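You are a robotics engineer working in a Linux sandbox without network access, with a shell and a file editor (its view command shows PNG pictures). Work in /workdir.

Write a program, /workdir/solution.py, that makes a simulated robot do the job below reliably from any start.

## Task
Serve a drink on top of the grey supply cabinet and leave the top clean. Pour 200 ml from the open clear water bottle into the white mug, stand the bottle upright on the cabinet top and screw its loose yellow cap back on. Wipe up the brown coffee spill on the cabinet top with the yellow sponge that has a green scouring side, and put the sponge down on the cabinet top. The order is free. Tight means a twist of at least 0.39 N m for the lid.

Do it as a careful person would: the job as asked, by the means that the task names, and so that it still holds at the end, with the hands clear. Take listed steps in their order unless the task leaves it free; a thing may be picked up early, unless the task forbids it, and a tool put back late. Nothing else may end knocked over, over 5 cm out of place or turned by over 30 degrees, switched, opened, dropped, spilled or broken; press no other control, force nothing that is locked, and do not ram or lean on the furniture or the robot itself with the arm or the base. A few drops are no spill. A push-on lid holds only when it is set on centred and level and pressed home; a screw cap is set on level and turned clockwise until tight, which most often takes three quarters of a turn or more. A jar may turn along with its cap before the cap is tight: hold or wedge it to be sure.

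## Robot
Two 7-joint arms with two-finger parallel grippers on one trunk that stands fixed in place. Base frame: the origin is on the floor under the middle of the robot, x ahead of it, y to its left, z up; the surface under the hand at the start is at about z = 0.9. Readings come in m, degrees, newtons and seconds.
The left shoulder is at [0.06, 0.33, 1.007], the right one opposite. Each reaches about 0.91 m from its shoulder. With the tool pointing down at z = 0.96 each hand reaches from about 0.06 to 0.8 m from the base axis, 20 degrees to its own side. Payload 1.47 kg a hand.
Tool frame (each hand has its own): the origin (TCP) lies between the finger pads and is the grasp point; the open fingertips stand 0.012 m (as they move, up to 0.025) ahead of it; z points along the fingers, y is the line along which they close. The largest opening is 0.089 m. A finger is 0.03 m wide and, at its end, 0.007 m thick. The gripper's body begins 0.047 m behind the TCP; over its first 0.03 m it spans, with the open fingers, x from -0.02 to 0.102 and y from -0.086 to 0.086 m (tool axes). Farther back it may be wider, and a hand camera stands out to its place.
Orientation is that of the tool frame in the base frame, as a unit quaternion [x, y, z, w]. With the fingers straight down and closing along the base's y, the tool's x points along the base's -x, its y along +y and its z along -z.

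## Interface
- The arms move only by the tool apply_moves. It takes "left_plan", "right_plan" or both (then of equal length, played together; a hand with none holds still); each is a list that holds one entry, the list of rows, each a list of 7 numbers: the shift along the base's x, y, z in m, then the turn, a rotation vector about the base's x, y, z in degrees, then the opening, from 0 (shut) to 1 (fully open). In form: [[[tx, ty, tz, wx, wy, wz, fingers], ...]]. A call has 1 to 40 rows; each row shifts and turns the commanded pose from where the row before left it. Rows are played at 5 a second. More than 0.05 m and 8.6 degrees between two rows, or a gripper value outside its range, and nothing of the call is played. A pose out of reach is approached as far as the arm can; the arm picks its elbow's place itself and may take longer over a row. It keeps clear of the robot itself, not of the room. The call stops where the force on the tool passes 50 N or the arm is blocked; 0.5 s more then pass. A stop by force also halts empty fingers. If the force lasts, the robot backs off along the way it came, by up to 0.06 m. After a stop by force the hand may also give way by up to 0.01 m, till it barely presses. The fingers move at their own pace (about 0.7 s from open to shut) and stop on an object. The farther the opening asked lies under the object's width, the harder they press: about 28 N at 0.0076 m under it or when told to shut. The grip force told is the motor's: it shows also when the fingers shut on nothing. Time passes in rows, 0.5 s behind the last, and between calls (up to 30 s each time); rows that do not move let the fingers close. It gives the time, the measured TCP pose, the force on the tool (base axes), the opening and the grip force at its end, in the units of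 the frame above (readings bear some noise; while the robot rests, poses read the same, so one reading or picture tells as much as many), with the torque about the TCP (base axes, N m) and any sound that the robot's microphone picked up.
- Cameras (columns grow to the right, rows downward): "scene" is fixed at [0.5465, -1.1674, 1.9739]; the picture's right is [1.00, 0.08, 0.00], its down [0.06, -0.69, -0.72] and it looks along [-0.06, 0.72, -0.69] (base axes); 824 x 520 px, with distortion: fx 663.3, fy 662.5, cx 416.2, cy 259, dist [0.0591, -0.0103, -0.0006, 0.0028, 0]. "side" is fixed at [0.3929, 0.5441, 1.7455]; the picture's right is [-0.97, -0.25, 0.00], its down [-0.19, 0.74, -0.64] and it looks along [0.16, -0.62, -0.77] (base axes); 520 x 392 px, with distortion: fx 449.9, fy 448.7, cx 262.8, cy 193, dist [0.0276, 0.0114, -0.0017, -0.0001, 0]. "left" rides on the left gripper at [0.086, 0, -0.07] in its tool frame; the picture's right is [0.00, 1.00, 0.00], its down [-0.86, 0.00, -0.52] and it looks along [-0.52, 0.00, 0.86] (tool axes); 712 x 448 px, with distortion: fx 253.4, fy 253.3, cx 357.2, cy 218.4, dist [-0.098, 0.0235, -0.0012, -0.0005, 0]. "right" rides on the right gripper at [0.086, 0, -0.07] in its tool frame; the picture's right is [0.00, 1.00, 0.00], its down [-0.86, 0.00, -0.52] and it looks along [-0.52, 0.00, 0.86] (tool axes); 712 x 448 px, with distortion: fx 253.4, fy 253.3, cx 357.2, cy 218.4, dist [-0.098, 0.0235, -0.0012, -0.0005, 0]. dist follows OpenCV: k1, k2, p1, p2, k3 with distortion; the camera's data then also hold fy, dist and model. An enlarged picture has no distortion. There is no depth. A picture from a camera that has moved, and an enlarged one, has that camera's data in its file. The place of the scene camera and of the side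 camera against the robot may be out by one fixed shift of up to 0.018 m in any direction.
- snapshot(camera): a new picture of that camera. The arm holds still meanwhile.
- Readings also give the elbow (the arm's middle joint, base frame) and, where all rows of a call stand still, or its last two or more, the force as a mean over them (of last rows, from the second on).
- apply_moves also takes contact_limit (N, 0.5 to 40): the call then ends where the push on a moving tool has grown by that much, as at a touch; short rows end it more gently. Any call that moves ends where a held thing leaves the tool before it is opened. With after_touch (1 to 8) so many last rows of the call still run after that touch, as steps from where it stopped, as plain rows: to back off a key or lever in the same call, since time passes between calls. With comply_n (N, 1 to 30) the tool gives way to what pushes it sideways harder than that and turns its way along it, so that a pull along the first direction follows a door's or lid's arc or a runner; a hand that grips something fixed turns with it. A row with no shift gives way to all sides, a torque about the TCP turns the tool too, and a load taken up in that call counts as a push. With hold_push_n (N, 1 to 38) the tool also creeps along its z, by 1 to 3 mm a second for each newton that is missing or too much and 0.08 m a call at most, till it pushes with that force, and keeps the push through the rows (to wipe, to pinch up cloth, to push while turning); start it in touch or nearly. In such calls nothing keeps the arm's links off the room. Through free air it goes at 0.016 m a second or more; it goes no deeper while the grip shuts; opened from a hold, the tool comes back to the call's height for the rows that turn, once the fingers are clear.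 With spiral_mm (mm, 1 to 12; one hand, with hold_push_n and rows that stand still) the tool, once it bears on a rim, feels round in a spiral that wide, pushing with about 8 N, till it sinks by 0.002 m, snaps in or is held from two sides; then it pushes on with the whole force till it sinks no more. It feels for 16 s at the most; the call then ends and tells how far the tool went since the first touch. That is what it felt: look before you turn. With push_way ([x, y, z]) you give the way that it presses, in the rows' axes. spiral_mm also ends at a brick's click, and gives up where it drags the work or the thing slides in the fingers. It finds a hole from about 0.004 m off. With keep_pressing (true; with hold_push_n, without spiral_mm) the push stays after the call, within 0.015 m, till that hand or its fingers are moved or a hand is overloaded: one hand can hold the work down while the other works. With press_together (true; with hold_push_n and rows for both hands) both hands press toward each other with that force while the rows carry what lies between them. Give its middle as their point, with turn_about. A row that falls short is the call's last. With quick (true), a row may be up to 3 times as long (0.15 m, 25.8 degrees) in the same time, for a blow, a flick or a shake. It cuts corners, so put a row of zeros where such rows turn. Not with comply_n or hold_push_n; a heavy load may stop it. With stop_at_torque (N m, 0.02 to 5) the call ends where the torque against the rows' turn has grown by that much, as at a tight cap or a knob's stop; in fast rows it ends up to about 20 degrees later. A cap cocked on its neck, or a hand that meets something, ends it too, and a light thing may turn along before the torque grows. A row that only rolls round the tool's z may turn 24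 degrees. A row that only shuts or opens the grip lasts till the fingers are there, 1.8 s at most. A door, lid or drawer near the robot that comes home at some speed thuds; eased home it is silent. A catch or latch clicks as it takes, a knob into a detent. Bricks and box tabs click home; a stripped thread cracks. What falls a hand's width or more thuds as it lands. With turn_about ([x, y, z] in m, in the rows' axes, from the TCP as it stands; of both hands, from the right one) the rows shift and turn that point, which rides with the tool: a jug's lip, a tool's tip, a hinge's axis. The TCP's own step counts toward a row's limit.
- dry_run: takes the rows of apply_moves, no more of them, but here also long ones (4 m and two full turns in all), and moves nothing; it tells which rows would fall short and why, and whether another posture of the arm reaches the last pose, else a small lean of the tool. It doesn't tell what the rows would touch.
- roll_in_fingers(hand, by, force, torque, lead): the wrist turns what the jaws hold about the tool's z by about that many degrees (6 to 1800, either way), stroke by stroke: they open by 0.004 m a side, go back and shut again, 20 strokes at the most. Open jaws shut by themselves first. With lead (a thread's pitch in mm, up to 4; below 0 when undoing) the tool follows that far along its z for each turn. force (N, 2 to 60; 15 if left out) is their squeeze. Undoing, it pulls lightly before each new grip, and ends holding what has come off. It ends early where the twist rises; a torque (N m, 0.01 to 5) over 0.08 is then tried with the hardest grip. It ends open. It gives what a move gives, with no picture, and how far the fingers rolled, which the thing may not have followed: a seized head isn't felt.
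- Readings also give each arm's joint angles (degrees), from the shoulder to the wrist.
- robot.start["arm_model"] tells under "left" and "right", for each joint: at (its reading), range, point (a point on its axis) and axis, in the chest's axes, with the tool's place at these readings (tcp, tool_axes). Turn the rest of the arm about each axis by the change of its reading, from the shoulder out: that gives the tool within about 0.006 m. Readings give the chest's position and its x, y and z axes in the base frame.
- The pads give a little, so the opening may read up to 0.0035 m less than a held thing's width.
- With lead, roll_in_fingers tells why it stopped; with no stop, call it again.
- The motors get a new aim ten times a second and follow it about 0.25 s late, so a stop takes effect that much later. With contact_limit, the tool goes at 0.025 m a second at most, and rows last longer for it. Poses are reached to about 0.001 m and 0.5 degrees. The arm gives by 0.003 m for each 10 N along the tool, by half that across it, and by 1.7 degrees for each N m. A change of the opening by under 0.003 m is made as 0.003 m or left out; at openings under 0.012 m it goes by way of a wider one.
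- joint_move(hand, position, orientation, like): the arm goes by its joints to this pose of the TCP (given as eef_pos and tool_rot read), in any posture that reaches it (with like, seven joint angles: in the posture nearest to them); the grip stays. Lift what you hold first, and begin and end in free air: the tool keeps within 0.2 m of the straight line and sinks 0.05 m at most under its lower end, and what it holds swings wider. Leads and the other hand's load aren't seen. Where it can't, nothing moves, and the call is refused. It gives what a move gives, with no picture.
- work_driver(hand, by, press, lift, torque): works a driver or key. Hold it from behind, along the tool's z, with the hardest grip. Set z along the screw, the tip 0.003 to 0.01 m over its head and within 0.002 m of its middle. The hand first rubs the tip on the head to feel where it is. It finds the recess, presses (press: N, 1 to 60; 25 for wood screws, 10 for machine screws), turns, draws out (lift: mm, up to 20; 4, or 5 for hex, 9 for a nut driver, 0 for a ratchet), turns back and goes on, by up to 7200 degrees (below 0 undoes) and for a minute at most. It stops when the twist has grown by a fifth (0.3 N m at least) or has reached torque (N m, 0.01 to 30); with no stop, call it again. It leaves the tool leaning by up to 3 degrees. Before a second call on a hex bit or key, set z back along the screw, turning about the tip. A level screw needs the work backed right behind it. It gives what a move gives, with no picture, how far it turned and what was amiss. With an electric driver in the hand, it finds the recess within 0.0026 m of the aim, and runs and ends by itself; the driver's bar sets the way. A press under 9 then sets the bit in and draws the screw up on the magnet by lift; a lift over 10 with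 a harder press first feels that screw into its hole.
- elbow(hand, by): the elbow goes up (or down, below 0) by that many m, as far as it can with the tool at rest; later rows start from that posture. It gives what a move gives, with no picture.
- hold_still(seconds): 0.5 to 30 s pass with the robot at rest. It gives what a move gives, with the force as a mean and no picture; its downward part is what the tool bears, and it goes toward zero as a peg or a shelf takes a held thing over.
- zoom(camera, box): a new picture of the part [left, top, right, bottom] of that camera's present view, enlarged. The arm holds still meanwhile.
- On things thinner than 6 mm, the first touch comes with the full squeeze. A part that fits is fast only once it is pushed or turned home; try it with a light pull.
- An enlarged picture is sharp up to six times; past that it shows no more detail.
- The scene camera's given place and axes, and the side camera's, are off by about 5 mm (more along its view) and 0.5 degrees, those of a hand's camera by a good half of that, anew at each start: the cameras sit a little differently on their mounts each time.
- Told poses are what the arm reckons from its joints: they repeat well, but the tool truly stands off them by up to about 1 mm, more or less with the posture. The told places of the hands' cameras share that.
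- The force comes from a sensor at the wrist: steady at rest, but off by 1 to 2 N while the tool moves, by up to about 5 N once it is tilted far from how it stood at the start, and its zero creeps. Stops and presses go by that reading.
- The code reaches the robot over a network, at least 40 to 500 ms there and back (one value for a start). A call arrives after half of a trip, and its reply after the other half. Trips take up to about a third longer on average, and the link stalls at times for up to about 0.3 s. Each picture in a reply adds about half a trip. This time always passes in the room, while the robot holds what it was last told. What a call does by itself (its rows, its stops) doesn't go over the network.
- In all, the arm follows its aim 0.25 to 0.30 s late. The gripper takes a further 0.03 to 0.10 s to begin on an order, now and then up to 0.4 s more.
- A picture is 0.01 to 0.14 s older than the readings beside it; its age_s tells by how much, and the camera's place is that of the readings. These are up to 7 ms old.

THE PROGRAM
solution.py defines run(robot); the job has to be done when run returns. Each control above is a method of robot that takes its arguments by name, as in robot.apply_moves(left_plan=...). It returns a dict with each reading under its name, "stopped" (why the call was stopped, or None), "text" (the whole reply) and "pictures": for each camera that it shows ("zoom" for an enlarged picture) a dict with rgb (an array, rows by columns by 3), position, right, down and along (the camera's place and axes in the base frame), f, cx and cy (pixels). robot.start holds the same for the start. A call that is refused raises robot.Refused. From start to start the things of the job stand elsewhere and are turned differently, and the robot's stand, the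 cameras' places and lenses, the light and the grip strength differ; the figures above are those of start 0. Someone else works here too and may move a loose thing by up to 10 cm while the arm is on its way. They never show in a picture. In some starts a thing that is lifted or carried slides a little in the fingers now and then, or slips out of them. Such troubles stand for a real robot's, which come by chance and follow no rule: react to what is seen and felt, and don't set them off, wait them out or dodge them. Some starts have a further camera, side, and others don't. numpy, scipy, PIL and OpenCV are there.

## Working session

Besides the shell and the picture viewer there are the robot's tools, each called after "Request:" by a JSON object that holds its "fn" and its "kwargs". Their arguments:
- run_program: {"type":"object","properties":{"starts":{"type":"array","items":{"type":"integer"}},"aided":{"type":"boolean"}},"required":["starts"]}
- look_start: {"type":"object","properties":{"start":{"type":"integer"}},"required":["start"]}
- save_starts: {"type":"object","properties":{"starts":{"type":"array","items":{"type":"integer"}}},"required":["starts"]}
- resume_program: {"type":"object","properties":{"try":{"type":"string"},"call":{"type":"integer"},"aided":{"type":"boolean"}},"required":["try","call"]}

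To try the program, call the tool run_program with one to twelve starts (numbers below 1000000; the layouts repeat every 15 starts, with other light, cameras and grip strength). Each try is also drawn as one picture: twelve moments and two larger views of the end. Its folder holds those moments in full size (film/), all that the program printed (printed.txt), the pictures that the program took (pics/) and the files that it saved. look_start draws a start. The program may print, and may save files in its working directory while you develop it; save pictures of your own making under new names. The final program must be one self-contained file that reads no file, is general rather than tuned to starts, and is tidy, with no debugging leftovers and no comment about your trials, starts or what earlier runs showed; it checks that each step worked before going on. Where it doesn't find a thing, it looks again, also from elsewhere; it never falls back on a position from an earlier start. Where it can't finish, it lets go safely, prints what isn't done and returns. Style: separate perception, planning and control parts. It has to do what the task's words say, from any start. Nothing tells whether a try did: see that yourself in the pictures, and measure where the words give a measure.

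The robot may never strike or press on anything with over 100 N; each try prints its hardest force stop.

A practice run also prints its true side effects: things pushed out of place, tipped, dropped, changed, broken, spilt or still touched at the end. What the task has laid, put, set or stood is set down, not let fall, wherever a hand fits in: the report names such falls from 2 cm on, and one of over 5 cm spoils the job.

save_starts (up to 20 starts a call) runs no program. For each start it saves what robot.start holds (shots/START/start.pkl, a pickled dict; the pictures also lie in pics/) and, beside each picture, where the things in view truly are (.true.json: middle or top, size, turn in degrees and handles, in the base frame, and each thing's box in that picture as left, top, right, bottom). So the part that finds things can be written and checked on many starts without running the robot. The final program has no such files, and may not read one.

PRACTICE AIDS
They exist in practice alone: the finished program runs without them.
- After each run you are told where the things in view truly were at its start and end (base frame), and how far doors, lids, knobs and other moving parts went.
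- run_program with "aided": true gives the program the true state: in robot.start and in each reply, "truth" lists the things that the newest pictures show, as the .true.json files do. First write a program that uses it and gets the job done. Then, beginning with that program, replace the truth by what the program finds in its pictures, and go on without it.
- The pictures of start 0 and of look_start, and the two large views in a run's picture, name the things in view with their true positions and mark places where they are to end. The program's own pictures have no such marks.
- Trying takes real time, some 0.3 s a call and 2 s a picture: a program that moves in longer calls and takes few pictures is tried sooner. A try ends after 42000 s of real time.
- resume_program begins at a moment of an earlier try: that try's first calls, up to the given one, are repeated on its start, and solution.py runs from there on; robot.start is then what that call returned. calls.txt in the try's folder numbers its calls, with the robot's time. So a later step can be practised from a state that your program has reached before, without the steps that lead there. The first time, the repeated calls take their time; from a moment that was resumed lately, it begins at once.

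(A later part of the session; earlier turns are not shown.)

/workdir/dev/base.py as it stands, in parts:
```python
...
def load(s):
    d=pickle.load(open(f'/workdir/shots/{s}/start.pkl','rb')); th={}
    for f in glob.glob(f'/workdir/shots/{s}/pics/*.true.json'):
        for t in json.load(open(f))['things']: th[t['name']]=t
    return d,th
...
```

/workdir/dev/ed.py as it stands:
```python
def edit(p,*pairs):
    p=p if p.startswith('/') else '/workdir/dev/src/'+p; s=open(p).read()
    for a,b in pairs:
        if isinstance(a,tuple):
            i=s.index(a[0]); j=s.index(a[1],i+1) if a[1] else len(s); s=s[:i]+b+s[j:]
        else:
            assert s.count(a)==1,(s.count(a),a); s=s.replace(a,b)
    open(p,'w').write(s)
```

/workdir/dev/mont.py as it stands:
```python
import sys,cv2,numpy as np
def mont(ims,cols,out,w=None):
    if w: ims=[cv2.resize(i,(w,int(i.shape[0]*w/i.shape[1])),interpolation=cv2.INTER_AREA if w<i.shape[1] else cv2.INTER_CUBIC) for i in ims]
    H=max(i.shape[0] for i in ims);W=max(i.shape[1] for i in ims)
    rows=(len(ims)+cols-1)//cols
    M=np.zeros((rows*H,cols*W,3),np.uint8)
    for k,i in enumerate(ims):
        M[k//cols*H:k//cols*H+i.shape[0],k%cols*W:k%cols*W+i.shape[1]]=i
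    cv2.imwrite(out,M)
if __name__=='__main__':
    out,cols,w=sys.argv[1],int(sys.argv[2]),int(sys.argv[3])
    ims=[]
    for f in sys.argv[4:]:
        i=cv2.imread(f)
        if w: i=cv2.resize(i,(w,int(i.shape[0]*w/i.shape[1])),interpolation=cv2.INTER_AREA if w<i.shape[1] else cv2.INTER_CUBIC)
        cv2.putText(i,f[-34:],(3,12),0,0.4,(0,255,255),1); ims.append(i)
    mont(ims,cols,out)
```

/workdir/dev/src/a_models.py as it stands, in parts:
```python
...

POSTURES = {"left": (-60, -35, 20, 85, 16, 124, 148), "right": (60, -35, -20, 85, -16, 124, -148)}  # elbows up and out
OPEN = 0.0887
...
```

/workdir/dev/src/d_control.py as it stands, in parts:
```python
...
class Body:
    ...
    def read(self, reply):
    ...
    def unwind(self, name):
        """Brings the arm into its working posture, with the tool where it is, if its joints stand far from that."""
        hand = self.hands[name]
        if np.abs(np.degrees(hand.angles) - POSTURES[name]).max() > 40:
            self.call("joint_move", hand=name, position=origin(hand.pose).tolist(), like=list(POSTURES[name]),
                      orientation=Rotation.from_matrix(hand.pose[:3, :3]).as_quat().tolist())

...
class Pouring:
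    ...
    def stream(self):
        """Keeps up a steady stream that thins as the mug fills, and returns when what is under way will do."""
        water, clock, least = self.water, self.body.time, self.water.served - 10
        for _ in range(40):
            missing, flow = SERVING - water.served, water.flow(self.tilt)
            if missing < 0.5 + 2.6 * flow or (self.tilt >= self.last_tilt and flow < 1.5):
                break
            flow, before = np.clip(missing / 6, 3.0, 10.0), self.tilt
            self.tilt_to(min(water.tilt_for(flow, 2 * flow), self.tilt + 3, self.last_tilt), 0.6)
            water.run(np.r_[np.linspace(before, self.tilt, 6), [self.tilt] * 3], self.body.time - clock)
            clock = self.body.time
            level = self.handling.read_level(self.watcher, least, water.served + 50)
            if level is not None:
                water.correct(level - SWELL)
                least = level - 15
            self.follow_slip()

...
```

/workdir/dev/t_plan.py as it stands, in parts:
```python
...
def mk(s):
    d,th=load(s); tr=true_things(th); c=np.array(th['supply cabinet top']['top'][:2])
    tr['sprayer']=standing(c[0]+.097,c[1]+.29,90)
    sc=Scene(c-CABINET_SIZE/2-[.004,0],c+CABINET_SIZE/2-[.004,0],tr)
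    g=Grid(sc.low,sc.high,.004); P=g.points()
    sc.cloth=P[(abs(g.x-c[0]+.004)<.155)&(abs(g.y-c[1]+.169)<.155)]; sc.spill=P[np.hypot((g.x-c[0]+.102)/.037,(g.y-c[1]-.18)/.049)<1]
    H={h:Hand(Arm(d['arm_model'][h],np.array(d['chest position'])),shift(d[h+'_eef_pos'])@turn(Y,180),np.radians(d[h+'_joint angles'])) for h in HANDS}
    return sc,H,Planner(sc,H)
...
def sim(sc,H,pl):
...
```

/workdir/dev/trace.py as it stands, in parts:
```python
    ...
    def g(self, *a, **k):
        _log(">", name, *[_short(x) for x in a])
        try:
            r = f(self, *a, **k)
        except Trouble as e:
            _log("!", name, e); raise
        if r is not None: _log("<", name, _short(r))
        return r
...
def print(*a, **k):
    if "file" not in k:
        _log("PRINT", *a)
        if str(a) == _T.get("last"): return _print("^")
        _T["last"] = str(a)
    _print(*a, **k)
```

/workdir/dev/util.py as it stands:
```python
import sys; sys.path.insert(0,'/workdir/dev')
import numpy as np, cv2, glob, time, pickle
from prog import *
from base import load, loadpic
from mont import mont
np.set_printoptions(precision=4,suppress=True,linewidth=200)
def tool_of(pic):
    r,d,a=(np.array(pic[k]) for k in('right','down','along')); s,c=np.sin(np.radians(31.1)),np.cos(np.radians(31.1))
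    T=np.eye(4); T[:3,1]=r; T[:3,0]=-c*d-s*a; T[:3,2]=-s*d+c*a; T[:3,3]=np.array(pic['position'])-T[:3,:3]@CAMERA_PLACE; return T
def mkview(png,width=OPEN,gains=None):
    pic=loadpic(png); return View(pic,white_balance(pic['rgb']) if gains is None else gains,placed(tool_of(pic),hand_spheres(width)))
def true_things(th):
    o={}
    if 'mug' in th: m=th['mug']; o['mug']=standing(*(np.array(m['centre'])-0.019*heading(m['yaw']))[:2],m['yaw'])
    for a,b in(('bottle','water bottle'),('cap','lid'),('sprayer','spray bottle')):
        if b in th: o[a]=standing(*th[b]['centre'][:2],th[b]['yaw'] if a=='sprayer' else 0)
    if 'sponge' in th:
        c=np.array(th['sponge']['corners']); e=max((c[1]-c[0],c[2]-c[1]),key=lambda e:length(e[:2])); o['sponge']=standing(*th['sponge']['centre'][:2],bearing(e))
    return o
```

```bash
cd /workdir/dev; cat t_plan.py; cat trace.py; cat build.py; cat keep.sh
```

```text
from util import *
def mk(s):
    d,th=load(s); tr=true_things(th); c=np.array(th['supply cabinet top']['top'][:2])
    tr['sprayer']=standing(c[0]+.097,c[1]+.29,90)
    sc=Scene(c-CABINET_SIZE/2-[.004,0],c+CABINET_SIZE/2-[.004,0],tr)
    g=Grid(sc.low,sc.high,.004); P=g.points()
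    sc.cloth=P[(abs(g.x-c[0]+.004)<.155)&(abs(g.y-c[1]+.169)<.155)]; sc.spill=P[np.hypot((g.x-c[0]+.102)/.037,(g.y-c[1]-.18)/.049)<1]
    H={h:Hand(Arm(d['arm_model'][h],np.array(d['chest position'])),shift(d[h+'_eef_pos'])@turn(Y,180),np.radians(d[h+'_joint angles'])) for h in HANDS}
    return sc,H,Planner(sc,H)
def go(H,h,poses):
    q,ok=H[h].arm.follow(chain([H[h].pose,*poses],12)[None],H[h].angles); H[h].pose=poses[-1]; H[h].angles=q[0,-1]
    if not ok[0]: print('   !! cannot follow',h)
def rt(pl,H,h,goal):
    r=pl.route(h,goal if goal.ndim==3 else goal[None])
    if r is None: return False
    w=chain([H[h].pose,*r],6); a=length(rotation_between(w[:-1],w[1:])).sum()
    go(H,h,r); return str(len(r))+'W'*int(a>230)
def first(pl,H,h,plans,tag,skip=(),**ch):
    t0=time.time()
    for k,p in enumerate(itertools.islice(plans,10)):
        if 'opening' in p.choice: H[h].width=p.choice['opening']*OPEN
        n=rt(pl,H,h,p.way)
        if n:
            w=p.way[min(1,len(p.way)-1)]; ch_={a:round(float(b),3) for a,b in p.choice.items()}
            print(f' {tag}[{k},{n}] {origin(w).round(2)} az{bearing(w[:3,0]+w[:3,2]):.0f} p{np.degrees(np.arctan2(-w[2,2],w[2,0])):.0f} {list(ch_.values())} g{pl.tool_gaps(h,chain(list(p.way)+[p.way[-1]],3),skip+("top",)).min()*1000:.0f} {time.time()-t0:.1f}s',end=';'); return p
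    print(' ',tag,'FAILED',end=';'); raise Trouble
PARK={h:hand_pose([.3,.34*s,1.28],180) for h,s in(('left',1),('right',-1))}
def take(sc,pl,H,h,n,w):
    p=first(pl,H,h,pl.grasps(h,n),n,(n,)); go(H,h,p.way[1:2]); H[h].grip=inverse(p.way[1])@(sc.things.pop(n) if n=='sponge' else standing(*origin(sc.things.pop(n))[:2],bearing(p.way[1][:3,0]+p.way[1][:3,2]))); H[h].load=n; H[h].width=w; go(H,h,p.way[2:])
def put(sc,pl,H,h,wish):
    p=first(pl,H,h,pl.placings(h,wish),'put'); go(H,h,p.way[1:2]); sc.things[H[h].load]=p.way[1]@H[h].grip; H[h].width=RELEASE_OPENING[H[h].load]*OPEN; H[h].load=None; go(H,h,p.way[2:])
def park(pl,H,h):
    if not rt(pl,H,h,PARK[h]): print(' park FAILED',h); raise Trouble
    H[h].angles=H[h].arm.solve(PARK[h][None],np.radians([POSTURES[h]]),30)[0][0]
def sim(sc,H,pl):
    for h,s in (('left',1),('right',-1)): H[h].pose=hand_pose([.35,.18*s,1.28],180); H[h].angles=H[h].arm.solve(H[h].pose[None],np.radians([POSTURES[h]]),30)[0][0]
    for h in HANDS: park(pl,H,h)
    home=origin(sc.things['sponge']); take(sc,pl,H,'left','sponge',.043)
    p=first(pl,H,'left',pl.wipes('left',sc.spill),'wipe'); put(sc,pl,H,'left',lambda P:4*length(P-home)); sc.spill=sc.spill[:0]; park(pl,H,'left'); print('\n  ',end='')
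    take(sc,pl,H,'right','bottle',.055)
    p=first(pl,H,'right',pl.pours('right',98),'pour')
    q=np.degrees(H['right'].arm.follow(p.way[None],H['right'].angles)[0][0]).astype(int); print(q[0],q[-1],end='')
    w=first(pl,H,'left',pl.watches('left',pl.swept('right',p.way[:-1])),'watch'); e=transform(w.way[0],CAMERA_PLACE[None])[0]-origin(sc.things['mug'])-.075*Z; print('eye az%.0f el%.0f d%.2f'%(bearing(e),np.degrees(np.arcsin(e[2]/length(e))),length(e)),np.degrees(H['left'].angles).astype(int),end=''); park(pl,H,'left'); print('\n  ',end='')
    put(sc,pl,H,'right',pl.capping_costs); park(pl,H,'right'); b=origin(sc.things['bottle'])
    take(sc,pl,H,'left','cap',.032)
    if not rt(pl,H,'left',capping_pose(b,bearing(b-H['left'].arm.shoulder)-90,CAP_HOVER)): print('no route to neck')
    take(sc,pl,H,'right','bottle',.055); print()
if __name__=='__main__':
  for s in map(int,sys.argv[1:]):
    print(s,end=':')
    try: sim(*mk(s))
    except Trouble: print()
import os as _os, time as _time
np.set_printoptions(precision=4, suppress=True, linewidth=200)
_LOG = open("trace.txt", "w")
_T = {"t": 0.0, "truth": {}, "n": 0}
def _log(*a):
    print(f"[{_T['n']} {_T['t']:.0f}s]", *a, file=_LOG); _LOG.flush()
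_call = Body.call
def _traced_call(self, control, **k):
    try:
        r = _call(self, control, **k)
    except Trouble as e:
        _log("REFUSED", control, e); raise
    _T["n"] += 1; _T["t"] = r.get("t", _T["t"])
    for t in r.get("truth") or []:
        if t["name"] in ("lid", "mug", "water bottle", "sponge", "spray bottle") and "centre" in t:
            o = _T["truth"].get(t["name"])
            if o is None or length(np.array(o["centre"]) - t["centre"]) > 0.002 or abs(o.get("tilt", 0) - t.get("tilt", 0)) > 1.5:
                _T["truth"][t["name"]] = t; _log("TRUTH", t["name"], np.array(t["centre"]), t.get("tilt", ""))
    if control == "dry_run":
        if "every row" not in r["text"]: _log("   dry_run:", r["text"][:300].replace("\n", " "))
    elif control in ("apply_moves", "roll_in_fingers", "joint_move"):
        if control == "joint_move": _log("JOINT_MOVE", r["text"][:200].replace("\n", " "))
        n = k.get("hand") or ("left" if "left_plan" in k else "right"); h = self.hands[n]
        _log("    ", n[0], origin(h.pose), np.degrees(h.angles).round().astype(int), f"w{h.width:.4f}/{h.squeeze:.0f}", np.round(r[n + "_force"], 1), r["stopped"] or "", r.get("sound") or "")
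    return r
Body.call = _traced_call
def _short(v):
    if isinstance(v, np.ndarray): return str(origin(v)) if v.shape == (4, 4) else (str(v) if v.size < 5 else f"<{len(v)}>")
    if isinstance(v, dict): return "{" + ", ".join(f"{k}:{_short(x)}" for k, x in v.items()) + "}"
    if isinstance(v, Plan): return _short(v.way[min(1, len(v.way) - 1)]) + _short(v.choice)
    if isinstance(v, tuple): return ','.join(map(_short, v))
    if isinstance(v, float): return f"{v:.4f}"
    return str(v) if isinstance(v, (np.integer, str, int, bool, type(None))) else "_"
def _wrap(cls, name):
    f = getattr(cls, name)
    def g(self, *a, **k):
        _log(">", name, *[_short(x) for x in a])
        try:
            r = f(self, *a, **k)
        except Trouble as e:
            _log("!", name, e); raise
        if r is not None: _log("<", name, _short(r))
        return r
    setattr(cls, name, g)
for _n in ("survey", "make_sure_nothing_moved", "start_on", "grasp", "refine", "follow_slip", "set_down", "let_go", "relocate", "sight_from_above", "sight_from_side", "read_level"): _wrap(Handling, _n)
for _n in ("wipe_up", "scrub", "remaining_film", "serve", "check_serving", "rim_pose", "close_bottle", "calibrate_over_neck", "set_cap_on", "screw_tight", "free_hands"): _wrap(Job, _n)
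for _n in ("lower", "roll", "weigh"): _wrap(Body, _n)
_wrap(Pouring, "stream")
_pour = Pouring.carry_out; _tilt = Pouring.tilt_to
def _tilt_to(self, goal, swing):
    if self.tilt == 0: self.w0, self.s0, self.k0, self.t0 = self.body.weigh(self.name), self.water.served, self.water.kept, self.body.time
    _log(f"tilt {self.tilt:.1f}->{goal:.1f} served {self.water.served:.1f} total {self.water.served + self.water.kept:.0f} flow {self.water.flow(self.tilt):.1f}")
    _tilt(self, goal, swing)
    if goal == 0: print(f"pour: level {self.water.served:.0f} weighed {self.s0 + self.w0 - self.body.weigh(self.name):.0f} total {self.k0 + self.s0:.0f}->{self.water.served + self.water.kept:.0f} {self.body.time - self.t0:.0f}s grip {self.handling.hands[self.name].squeeze}")
Pouring.tilt_to = _tilt_to
_gap = measure_cap_gap
def measure_cap_gap(*a):
    r = _gap(*a); print("gap", round(r * 1e3, 1)); return r
_roll = Body.roll
def _rolled(self, *a):
    r = _roll(self, *a); print("roll", r); return r
Body.roll = _rolled
_check = Job.check_serving
def _checked(self, *a):
    _check(self, *a); print(f"checked {self.water.served:.0f}")
Job.check_serving = _checked
_aim = next_aim
def next_aim(m):
    if m: print("miss", (m[-1][:2] * 1e3).round(1))
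    return _aim(m)
_print = print
def print(*a, **k):
    if "file" not in k:
        _log("PRINT", *a)
        if str(a) == _T.get("last"): return _print("^")
        _T["last"] = str(a)
    _print(*a, **k)
import glob,sys
src=''.join(open(f).read() for f in sorted(glob.glob('/workdir/dev/src/*.py'))).rstrip()+'\n'
open('/workdir/dev/prog.py','w').write(src)
if len(sys.argv)>1:
    extra=''.join('\n\n'+open(f).read() for f in sys.argv[1:] if f!='final')
    open('/workdir/solution.py','w').write(src+extra)
print(len(src.splitlines()),'lines')
#!/bin/bash
# copy a run's pictures and logs to data/
for r in "$@"; do for d in runs/${r}*; do n=$(basename $d); mkdir -p data/$n; cp -r $d/pics $d/trace.txt $d/calls.txt data/$n/ 2>/dev/null; done; done
```

```bash
cd /workdir/dev; cat > t_plan2.py <<'E'
from t_plan import *
POSTURES['left']=(60,-35,-20,85,-16,124,-148)
for s in map(int,sys.argv[1:]):
    print(s,end=':')
    try: sim(*mk(s))
    except Trouble: print()
E
(time python t_plan2.py $(seq 0 14) > /tmp/p2.txt 2>&1) & (python t_plan.py $(seq 0 14) > /tmp/p1.txt 2>&1) ; wait
for f in /tmp/p1.txt /tmp/p2.txt; do echo $f; python - $f <<'E'
import re,sys
t=open(sys.argv[1]).read()
for blk in re.split(r'\n(?=\d+:)',t):
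    print(blk.split(':')[0], ' '.join(f'{a}[{b}]g{g}' for a,b,g in re.findall(r'(\w+)\[(\d+,\w+)\].*? g(-?\d+) ',blk)), 'FAILED' if 'FAILED' in blk or 'no route' in blk or '!!' in blk else '')
E
done
```

```text
/tmp/p1.txt
0 sponge[0,1]g47 wipe[0,1]g17 put[0,1]g35 bottle[0,3]g14 pour[0,1]g13 watch[0,3W]g50 put[0,1]g5 cap[0,3]g39 bottle[0,1]g40 
1 sponge[0,1]g17 wipe[0,1]g11 put[0,3]g30 bottle[0,1]g75 pour[0,1]g13 watch[0,1]g55 put[0,1]g11 cap[0,3]g39 bottle[0,1]g40 
2 sponge[0,1]g96 wipe[0,1]g20 put[0,1]g96 bottle[0,1]g9 pour[0,3]g13 watch[0,3W]g102 put[0,1]g6 cap[0,3]g38 bottle[0,1]g21 
3 sponge[0,1]g111 wipe[0,1]g21 put[0,1]g111 bottle[0,1]g65 pour[0,1]g13 watch[0,3W]g102 put[1,1]g42 cap[0,3]g39 bottle[0,1]g43 
4 sponge[0,1]g114 wipe[0,1]g21 put[0,1]g131 bottle[0,1]g59 pour[0,1]g13 watch[0,3]g97 put[1,1]g45 cap[0,3]g39 bottle[0,1]g43 
5 sponge[0,1]g62 wipe[0,3W]g22 put[0,1]g78 bottle[0,1]g76 pour[0,3]g13 watch[0,3W]g68 put[0,1]g38 cap[0,3]g33 bottle[0,1]g41 
6 sponge[0,1]g96 wipe[0,1]g41 put[0,1]g111 bottle[0,3]g54 pour[0,1]g13 watch[0,3]g98 put[0,1]g37 cap[0,3]g39 bottle[0,1]g40 
7 sponge[0,1]g73 wipe[0,3]g20 put[0,1]g100 bottle[0,1]g20 pour[0,3]g13 watch[0,3]g98 put[0,1]g52 cap[0,3]g22 bottle[0,1]g40 
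8 sponge[0,1]g86 wipe[0,1]g17 put[0,1]g91 bottle[0,1]g71 pour[0,1]g13 watch[0,3]g98 put[0,1]g2 cap[0,3]g38 bottle[0,1]g47 
9 sponge[0,1]g46 wipe[0,3W]g9 put[0,3]g48 bottle[0,3]g63 pour[0,3]g13 watch[0,3W]g68 put[0,1]g37 cap[0,3]g24 bottle[0,1]g43 
10 sponge[0,1]g19 wipe[0,1]g24 put[0,1]g32 bottle[3,3]g18 pour[0,3]g19 watch[0,3W]g84 put[0,1]g26 cap[0,3]g33 bottle[0,1]g41 
11 sponge[0,1]g96 wipe[0,1]g34 put[0,1]g119 bottle[0,3]g30 pour[0,3]g5 watch[0,3W]g93 put[1,1]g42 cap[0,3]g27 bottle[0,1]g41 
12 sponge[0,1]g39 wipe[0,1]g18 put[0,1]g64 bottle[0,3]g37 pour[0,1]g13 watch[0,3W]g68 put[0,1]g38 cap[0,3]g24 bottle[0,1]g40 
13 sponge[0,1]g43 wipe[0,1]g4 put[0,1]g48 bottle[0,1]g53 pour[0,3]g13 watch[0,3W]g68 put[0,1]g37 cap[0,3]g24 bottle[0,1]g40 
14 sponge[0,1]g46 wipe[0,1]g4 put[0,1]g48 bottle[0,1]g67 pour[0,1]g13 watch[0,3W]g68 put[0,1]g37 cap[0,3]g24 bottle[0,1]g40 
/tmp/p2.txt
0 sponge[0,1]g47 wipe[0,1]g22 put[0,1]g40 bottle[0,3]g14 pour[0,3]g13 watch[0,1]g58 put[0,1]g5 cap[0,3]g50 bottle[0,1]g40 
1 sponge[0,1]g17 wipe[0,3]g17 put[0,3]g30 bottle[0,1]g75 pour[0,1]g13 watch[0,1]g70 put[0,1]g16 cap[0,3]g50 bottle[0,1]g40 
2 sponge[0,1]g137 wipe[0,1]g20 put[0,1]g144 bottle[0,1]g9 pour[0,3]g13 watch[0,1]g102 put[0,1]g6 cap[0,3]g24 bottle[0,1]g21 
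3 sponge[0,1]g111 wipe[0,1]g21 put[0,1]g111 bottle[0,1]g65 pour[0,1]g13 watch[0,1]g102 put[1,1]g42 cap[0,3]g50 bottle[0,1]g43 
4 sponge[0,1]g97 wipe[0,1]g19 put[0,1]g111 bottle[0,1]g59 pour[0,1]g13 watch[0,1]g97 put[1,1]g42 cap[0,3]g50 bottle[0,1]g43 
5 sponge[0,1]g62 wipe[0,1]g18 put[0,1]g78 bottle[0,1]g76 pour[0,3]g13 watch[0,1]g68 put[0,1]g38 cap[0,3]g50 bottle[0,1]g41 
6 sponge[0,1]g96 wipe[0,1]g34 put[0,1]g111 bottle[0,3]g54 pour[0,1]g13 watch[0,1]g98 put[0,1]g42 cap[0,3]g50 bottle[0,1]g40 
7 sponge[0,1]g86 wipe[0,1]g20 put[0,1]g91 bottle[0,1]g20 pour[0,3]g13 watch[0,1]g98 put[0,1]g40 cap[0,3]g50 bottle[0,1]g40 
8 sponge[0,1]g100 wipe[0,1]g18 put[0,1]g92 bottle[0,1]g71 pour[0,1]g13 watch[0,1]g98 put[0,1]g52 cap[0,3]g50 bottle[0,1]g41 
9 sponge[0,1]g46 wipe[0,1]g18 put[0,1]g64 bottle[0,3]g63 pour[0,3]g13 watch[0,1]g68 put[0,1]g38 cap[0,3]g50 bottle[0,1]g43 
10 sponge[0,1]g19 wipe[0,1]g20 put[0,1]g29 bottle[3,3]g18 pour[0,1]g19 watch[0,1]g60 put[0,1]g10 cap[0,3]g50 bottle[0,1]g41 
11 sponge[0,1]g96 wipe[0,1]g25 put[0,1]g97 bottle[0,3]g30 pour[0,3]g5 watch[0,1]g93 put[1,1]g44 cap[0,3]g50 bottle[0,1]g41 
12 sponge[0,1]g79 wipe[0,1]g20 put[0,1]g64 bottle[0,3]g37 pour[0,1]g13 watch[0,1]g68 put[0,1]g38 cap[0,3]g50 bottle[0,1]g40 
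13 sponge[0,1]g43 wipe[0,1]g18 put[0,1]g64 bottle[0,1]g53 pour[0,3]g13 watch[0,1]g68 put[0,1]g38 cap[0,3]g50 bottle[0,1]g40 
14 sponge[0,1]g46 wipe[0,1]g4 put[0,1]g48 bottle[0,1]g67 pour[0,1]g13 watch[0,1]g68 put[0,1]g37 cap[0,3]g50 bottle[0,1]g40 
real	1m27.402s
user	1m18.900s
sys	0m1.610s
```

```bash
cd /workdir; python - <<'E'
import pickle,numpy as np
for s in range(20):
    d=pickle.load(open(f'shots/{s}/start.pkl','rb'))
    print(s,np.round(d['left_joint angles']).astype(int),np.round(d['left_elbow'],2),np.round(d['right_joint angles']).astype(int),np.round(d['right_elbow'],2))
print(d['arm_model']['left']['range'],d['arm_model']['right']['range'])
E
grep -h "^\[.*\]      l \[0.3.*0.3[34].* 1.2[78]" data/030*/trace.txt | awk '{$1="";$2="";print}' | sed 's/.*\] \[\([^]]*\)\] w.*/\1/' | head -50
```

```text
0 [  62  -25  -22   95  -10  108 -142] [0.04 0.41 1.29] [  55  -13  -17   87   -4  106 -143] [ 0.06 -0.35  1.3 ]
1 [  60  -17  -21   90   -6  106 -142] [0.06 0.37 1.3 ] [  46  -12   -4   69   -1  124 -138] [ 0.05 -0.34  1.3 ]
2 [  74  -17  -31   84   -9  111 -140] [0.07 0.38 1.3 ] [  68  -21  -26   92  -10  107 -140] [ 0.06 -0.4   1.3 ]
3 [  40  -15    2   81    1  114 -137] [0.04 0.34 1.3 ] [  66  -22  -25   80  -10  120 -143] [ 0.05 -0.4   1.3 ]
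4 [  57  -14  -18   88   -5  106 -142] [0.06 0.36 1.3 ] [  46  -17   -5   76   -2  122 -139] [ 0.04 -0.36  1.3 ]
5 [  40  -13    4   82    1  111 -136] [0.05 0.34 1.3 ] [  52  -22   -8   80   -4  122 -138] [ 0.03 -0.38  1.3 ]
6 [  69  -17  -28   89   -8  106 -140] [0.07 0.38 1.3 ] [  55  -24  -10   81   -5  123 -137] [ 0.03 -0.4   1.29]
7 [  80  -18  -35   83  -11  112 -138] [0.08 0.39 1.3 ] [  69  -19  -28   86   -9  111 -140] [ 0.06 -0.39  1.3 ]
8 [  24   24   15   40   -7  116 -145] [0.21 0.25 1.25] [  73  -28  -28   85  -15  119 -139] [ 0.06 -0.43  1.29]
9 [  57  -14  -19   82   -5  111 -144] [0.06 0.36 1.3 ] [  48  -21   -6   78   -3  122 -139] [ 0.03 -0.38  1.3 ]
10 [  59  -15  -20   88   -5  106 -142] [0.06 0.36 1.3 ] [  51  -22   -7   83   -3  119 -138] [ 0.03 -0.38  1.3 ]
11 [  46  -12  -10   86   -2  105 -144] [0.06 0.34 1.3 ] [  64  -19  -24   90   -8  106 -141] [ 0.06 -0.38  1.3 ]
12 [  34   -7    2   82    0  106 -144] [0.07 0.32 1.3 ] [  54  -16  -10   73   -3  123 -137] [ 0.05 -0.36  1.3 ]
13 [  41  -14    3   84    1  110 -136] [0.04 0.34 1.3 ] [  70  -22  -28   80  -12  119 -141] [ 0.06 -0.4   1.3 ]
14 [  33   -8    2   83    0  106 -144] [0.07 0.32 1.3 ] [  54  -17  -10   72   -4  125 -138] [ 0.04 -0.37  1.3 ]
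15 [  44  -18   -2   83   -1  115 -138] [0.03 0.36 1.3 ] [  47  -19   -5   79   -2  119 -138] [ 0.03 -0.37  1.3 ]
16 [  46  -16   -2   86    0  110 -136] [0.04 0.35 1.3 ] [  69  -27  -27   96  -13  109 -139] [ 0.05 -0.43  1.29]
17 [  38  -16    4   84    1  111 -138] [0.04 0.34 1.3 ] [  45  -18   -3   79   -1  119 -139] [ 0.04 -0.36  1.3 ]
18 [  40  -13    1   72    0  121 -139] [0.05 0.34 1.3 ] [  55  -24  -10   83   -5  121 -137] [ 0.03 -0.39  1.3 ]
19 [  49  -12  -12   86   -3  106 -144] [0.06 0.35 1.3 ] [  70  -28  -27   96  -13  109 -138] [ 0.05 -0.43  1.29]
[[-175.0, 175.0], [-116.0, 118.0], [-175.0, 175.0], [-3.0, 181.0], [-175.0, 175.0], [-95.0, 178.0], [-175.0, 175.0]] [[-175.0, 175.0], [-116.0, 118.0], [-175.0, 175.0], [-3.0, 181.0], [-175.0, 175.0], [-95.0, 178.0], [-175.0, 175.0]]
-52 -34 22 88 15 123 155
 43 -33 -21 88 -13 122 -162
 41 -33 -20 88 -13 122 -163
 41 -33 -20 88 -12 122 -163
 57 -37 -25 88 -18 124 -154
 37 -32 -19 88 -11 122 -165
 37 -32 -18 88 -11 122 -165
 36 -31 -18 88 -11 122 -165
 36 -31 -18 88 -11 122 -165
-93 -46 29 85 29 134 130
 42 -33 -20 88 -13 122 -162
 42 -32 -20 88 -13 123 -163
 33 -31 -17 88 -10 121 -166
 33 -31 -17 88 -10 121 -166
 53 -35 -24 88 -16 123 -156
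 48 -34 -22 88 -15 123 -159
 48 -34 -22 88 -15 123 -160
-66 -37 27 87 19 126 148
 43 -33 -21 88 -13 123 -162
 42 -33 -21 88 -13 122 -162
-71 -39 28 87 21 127 144
 43 -33 -21 88 -13 122 -162
 42 -33 -21 88 -13 122 -163
 42 -33 -21 89 -13 122 -162
 40 -32 -20 88 -12 122 -164
 36 -32 -18 88 -11 121 -165
 36 -32 -18 88 -11 121 -165
 41 -33 -20 88 -12 122 -163
 40 -32 -20 88 -12 122 -163
 33 -31 -17 88 -10 122 -167
 33 -31 -17 88 -10 122 -167
-84 -43 29 86 26 131 136
 43 -33 -21 88 -13 123 -162
 41 -32 -20 88 -13 122 -163
 41 -33 -20 88 -13 122 -163
 39 -33 -20 88 -12 122 -164
-70 -38 27 87 21 126 145
 49 -34 -23 88 -15 123 -159
 49 -34 -23 88 -15 123 -159
 35 -32 -17 89 -11 121 -166
 49 -34 -22 88 -15 123 -159
 47 -34 -22 88 -15 123 -160
 38 -32 -19 88 -11 122 -165
 38 -32 -19 88 -12 122 -165
 34 -32 -17 89 -10 121 -166
 35 -32 -18 88 -10 122 -166
 35 -32 -18 88 -10 122 -166
 35 -31 -18 88 -11 122 -166
 36 -32 -18 88 -11 122 -165
 36 -32 -18 88 -11 122 -165
```

```bash
cd /workdir/dev; python - <<'E'
from ed import edit
edit('src/a_models.py',('POSTURES = {"left": (-60, -35, 20, 85, 16, 124, 148), "right": (60, -35, -20, 85, -16, 124, -148)}  # elbows up and out','POSTURE = (60, -35, -20, 85, -16, 124, -148)  # either arm\'s joints with the elbow up and out'))
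edit('src/d_control.py',('np.degrees(hand.angles) - POSTURES[name]','np.degrees(hand.angles) - POSTURE'),('list(POSTURES[name])','list(POSTURE)'))
E
sed -i 's/POSTURES\[h\]/POSTURE/g' t_plan.py; rm t_plan2.py; python build.py trace.py
cd ..; grep -E "tilt |read_level [0-9]|PRINT (pour|check)" data/030_start32/trace.txt | cut -c1-110
```

```text
1783 lines
[70 123s] tilt 0.0->73.1 served 0.0 total 323 flow 0.0
[73 127s] tilt 73.1->79.4 served 0.0 total 323 flow 0.0
[74 131s] tilt 79.4->82.4 served 0.0 total 323 flow 0.0
[77 133s] tilt 82.4->85.3 served 2.5 total 323 flow 2.2
[80 136s] tilt 85.3->86.4 served 28.4 total 323 flow 8.6
[82 139s] < read_level 43.1662
[83 139s] tilt 86.4->87.8 served 35.7 total 298 flow 7.4
[85 141s] < read_level 69.3650
[86 141s] tilt 87.8->88.9 served 61.9 total 297 flow 8.4
[88 144s] < read_level 94.0179
[89 144s] tilt 88.9->90.2 served 86.5 total 296 flow 8.5
[91 147s] < read_level 119.9529
[92 147s] tilt 90.2->91.3 served 112.5 total 294 flow 8.1
[94 149s] < read_level 144.2720
[95 149s] tilt 91.3->92.5 served 136.8 total 292 flow 8.5
[97 152s] < read_level 169.8773
[98 152s] tilt 92.5->92.8 served 162.4 total 288 flow 7.8
[100 155s] < read_level 187.7922
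[101 155s] tilt 92.8->92.5 served 180.3 total 290 flow 5.5
[103 157s] < read_level 195.8040
[104 157s] tilt 92.5->92.9 served 188.3 total 289 flow 2.8
[106 159s] < read_level 199.8214
[107 159s] tilt 92.9->93.3 served 192.3 total 284 flow 2.6
[109 162s] < read_level 210.9087
[110 162s] tilt 93.3->84.0 served 203.4 total 289 flow 2.9
[114 174s] < read_level 211.9195
[114 174s] tilt 84.0->0.0 served 211.9 total 297 flow 0.0
[116 182s] PRINT pour: level 212 weighed 228 total 323->297 60s grip 13.8
[148 226s] < read_level 211.9195
[148 226s] PRINT checked 212Traceback (most recent call last):
  File "<stdin>", line 2, in <module>
  File "/workdir/dev/ed.py", line 2, in edit
    p=p if p.startswith('/') else '/workdir/dev/src/'+p; s=open(p).read()
                                                           ~~~~^^^
FileNotFoundError: [Errno 2] No such file or directory: '/workdir/dev/src/src/a_models.py'
```

```bash
cd /workdir; for d in data/029* data/030*; do echo $d $(grep -E "PRINT (pour|check)" $d/trace.txt | cut -d']' -f2- | sed 's/PRINT//'); done; cat dev/ed.py; cat dev/show.py
```

```text
data/029_start13 pour: level 207 weighed 205 total 368->334 63s grip 15.7 checked 208
data/029_start23 pour: level 198 weighed 193 total 321->311 50s grip 15.6 checked 198
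data/029_start29 pour: level 205 weighed 218 total 380->362 56s grip 15.1 checked 207
data/029_start31 pour: level 2 weighed 53 total 319->319 16s grip 16.1 pour: level 22 weighed 21 total 364->364 18s grip 15.2 pour: level 75 weighed 107 total 337->327 22s grip 15.5 pour: level 197 weighed 215 total 371->343 41s grip 15.1 checked 197
data/030_start21 pour: level 201 weighed 199 total 360->352 51s grip 17.1 checked 201
data/030_start22 pour: level 201 weighed 196 total 280->281 50s grip 14.3 checked 201
data/030_start24 pour: level 207 weighed 205 total 400->392 52s grip 15.1 checked 205
data/030_start25 pour: level 196 weighed 157 total 407->390 49s grip 13.2 checked 197
data/030_start26 pour: level 198 weighed 179 total 382->346 53s grip 16.2 checked 196
data/030_start28 pour: level 200 weighed 202 total 408->416 51s grip 12.9 checked 198
data/030_start32 pour: level 212 weighed 228 total 323->297 60s grip 13.8 checked 212
data/030_start33 pour: level 204 weighed 196 total 324->313 56s grip 14.2 checked 206
data/030_start34 pour: level 198 weighed 176 total 402->368 52s grip 14.3 checked 197
data/030_start45 pour: level 203 weighed 212 total 398->399 54s grip 12.6 checked 202
def edit(p,*pairs):
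    p=p if p.startswith('/') else '/workdir/dev/src/'+p; s=open(p).read()
    for a,b in pairs:
        if isinstance(a,tuple):
            i=s.index(a[0]); j=s.index(a[1],i+1) if a[1] else len(s); s=s[:i]+b+s[j:]
        else:
            assert s.count(a)==1,(s.count(a),a); s=s.replace(a,b)
    open(p,'w').write(s)
"""show.py run cols width call... : montage of the pictures taken at these calls"""
import sys,glob,os,cv2
sys.path.insert(0,'/workdir/dev')
from mont import mont
def pics_of(run):
    d=[p for p in (f'/workdir/data/{run}',f'/workdir/runs/{run}') if os.path.isdir(p+'/pics')][0]
    calls=[int(l.split()[0]) for l in open(d+'/calls.txt') if 'zoom' in l or 'snapshot' in l]
    files=sorted((f for f in glob.glob(d+'/pics/*.png') if not os.path.basename(f).startswith('000_')),key=lambda f:int(os.path.basename(f).split('_')[0]))
    return dict(zip(calls[::-1],files[::-1]))
if __name__=='__main__':
    run,cols,w=sys.argv[1],int(sys.argv[2]),int(sys.argv[3]); ims=[]
    for c in sys.argv[4:]:
        if not c.isdigit(): run=c; continue
        i=cv2.imread(pics_of(run)[int(c)]); i=cv2.resize(i,(w,int(i.shape[0]*w/i.shape[1])),interpolation=cv2.INTER_AREA)
        cv2.putText(i,f'{run} {c}',(3,12),0,0.45,(0,255,255),1); ims.append(i)
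    mont(ims,cols,'/workdir/view/a.png')
```

```bash
cd /workdir/dev; python - <<'E'
from ed import edit
edit('a_models.py',('POSTURES = {"left": (-60, -35, 20, 85, 16, 124, 148), "right": (60, -35, -20, 85, -16, 124, -148)}  # elbows up and out','POSTURE = (60, -35, -20, 85, -16, 124, -148)  # either arm\'s joints with the elbow up and out'))
edit('d_control.py',('np.degrees(hand.angles) - POSTURES[name]','np.degrees(hand.angles) - POSTURE'),('list(POSTURES[name])','list(POSTURE)'),('missing < 0.5 + 2.6 * flow','missing < 2 + 2.6 * flow'))
E
python build.py trace.py; python t_plan.py 3 | cut -c1-200
```

```text
1783 lines
3: sponge[0,1] [0.45 0.1  0.93] az-120 p90 [1.0] g111 0.1s; wipe[0,1] [ 0.5  -0.02  0.93] az-105 p90 [] g21 0.1s; put[0,1] [0.45 0.11 0.93] az-105 p90 [] g111 0.1s;
   bottle[0,1] [ 0.56 -0.1   1.01] az65 p-0 [1.0] g65 0.1s; pour[0,1] [ 0.6  -0.01  1.11] az61 p0 [-20.0, 90.0, 0.0] g13 0.4s;[ 123  -29  -92  114   95   34 -133] [ 130  -44 -100  116   95   30  -51] 
   put[1,1] [ 0.4  -0.    1.01] az85 p-0 [] g42 0.8s; cap[0,3] [ 0.48 -0.12  0.93] az180 p90 [0.6] g50 0.2s; bottle[0,1] [ 0.4  -0.    1.01] az85 p-0 [1.0] g43 0.1s;
```

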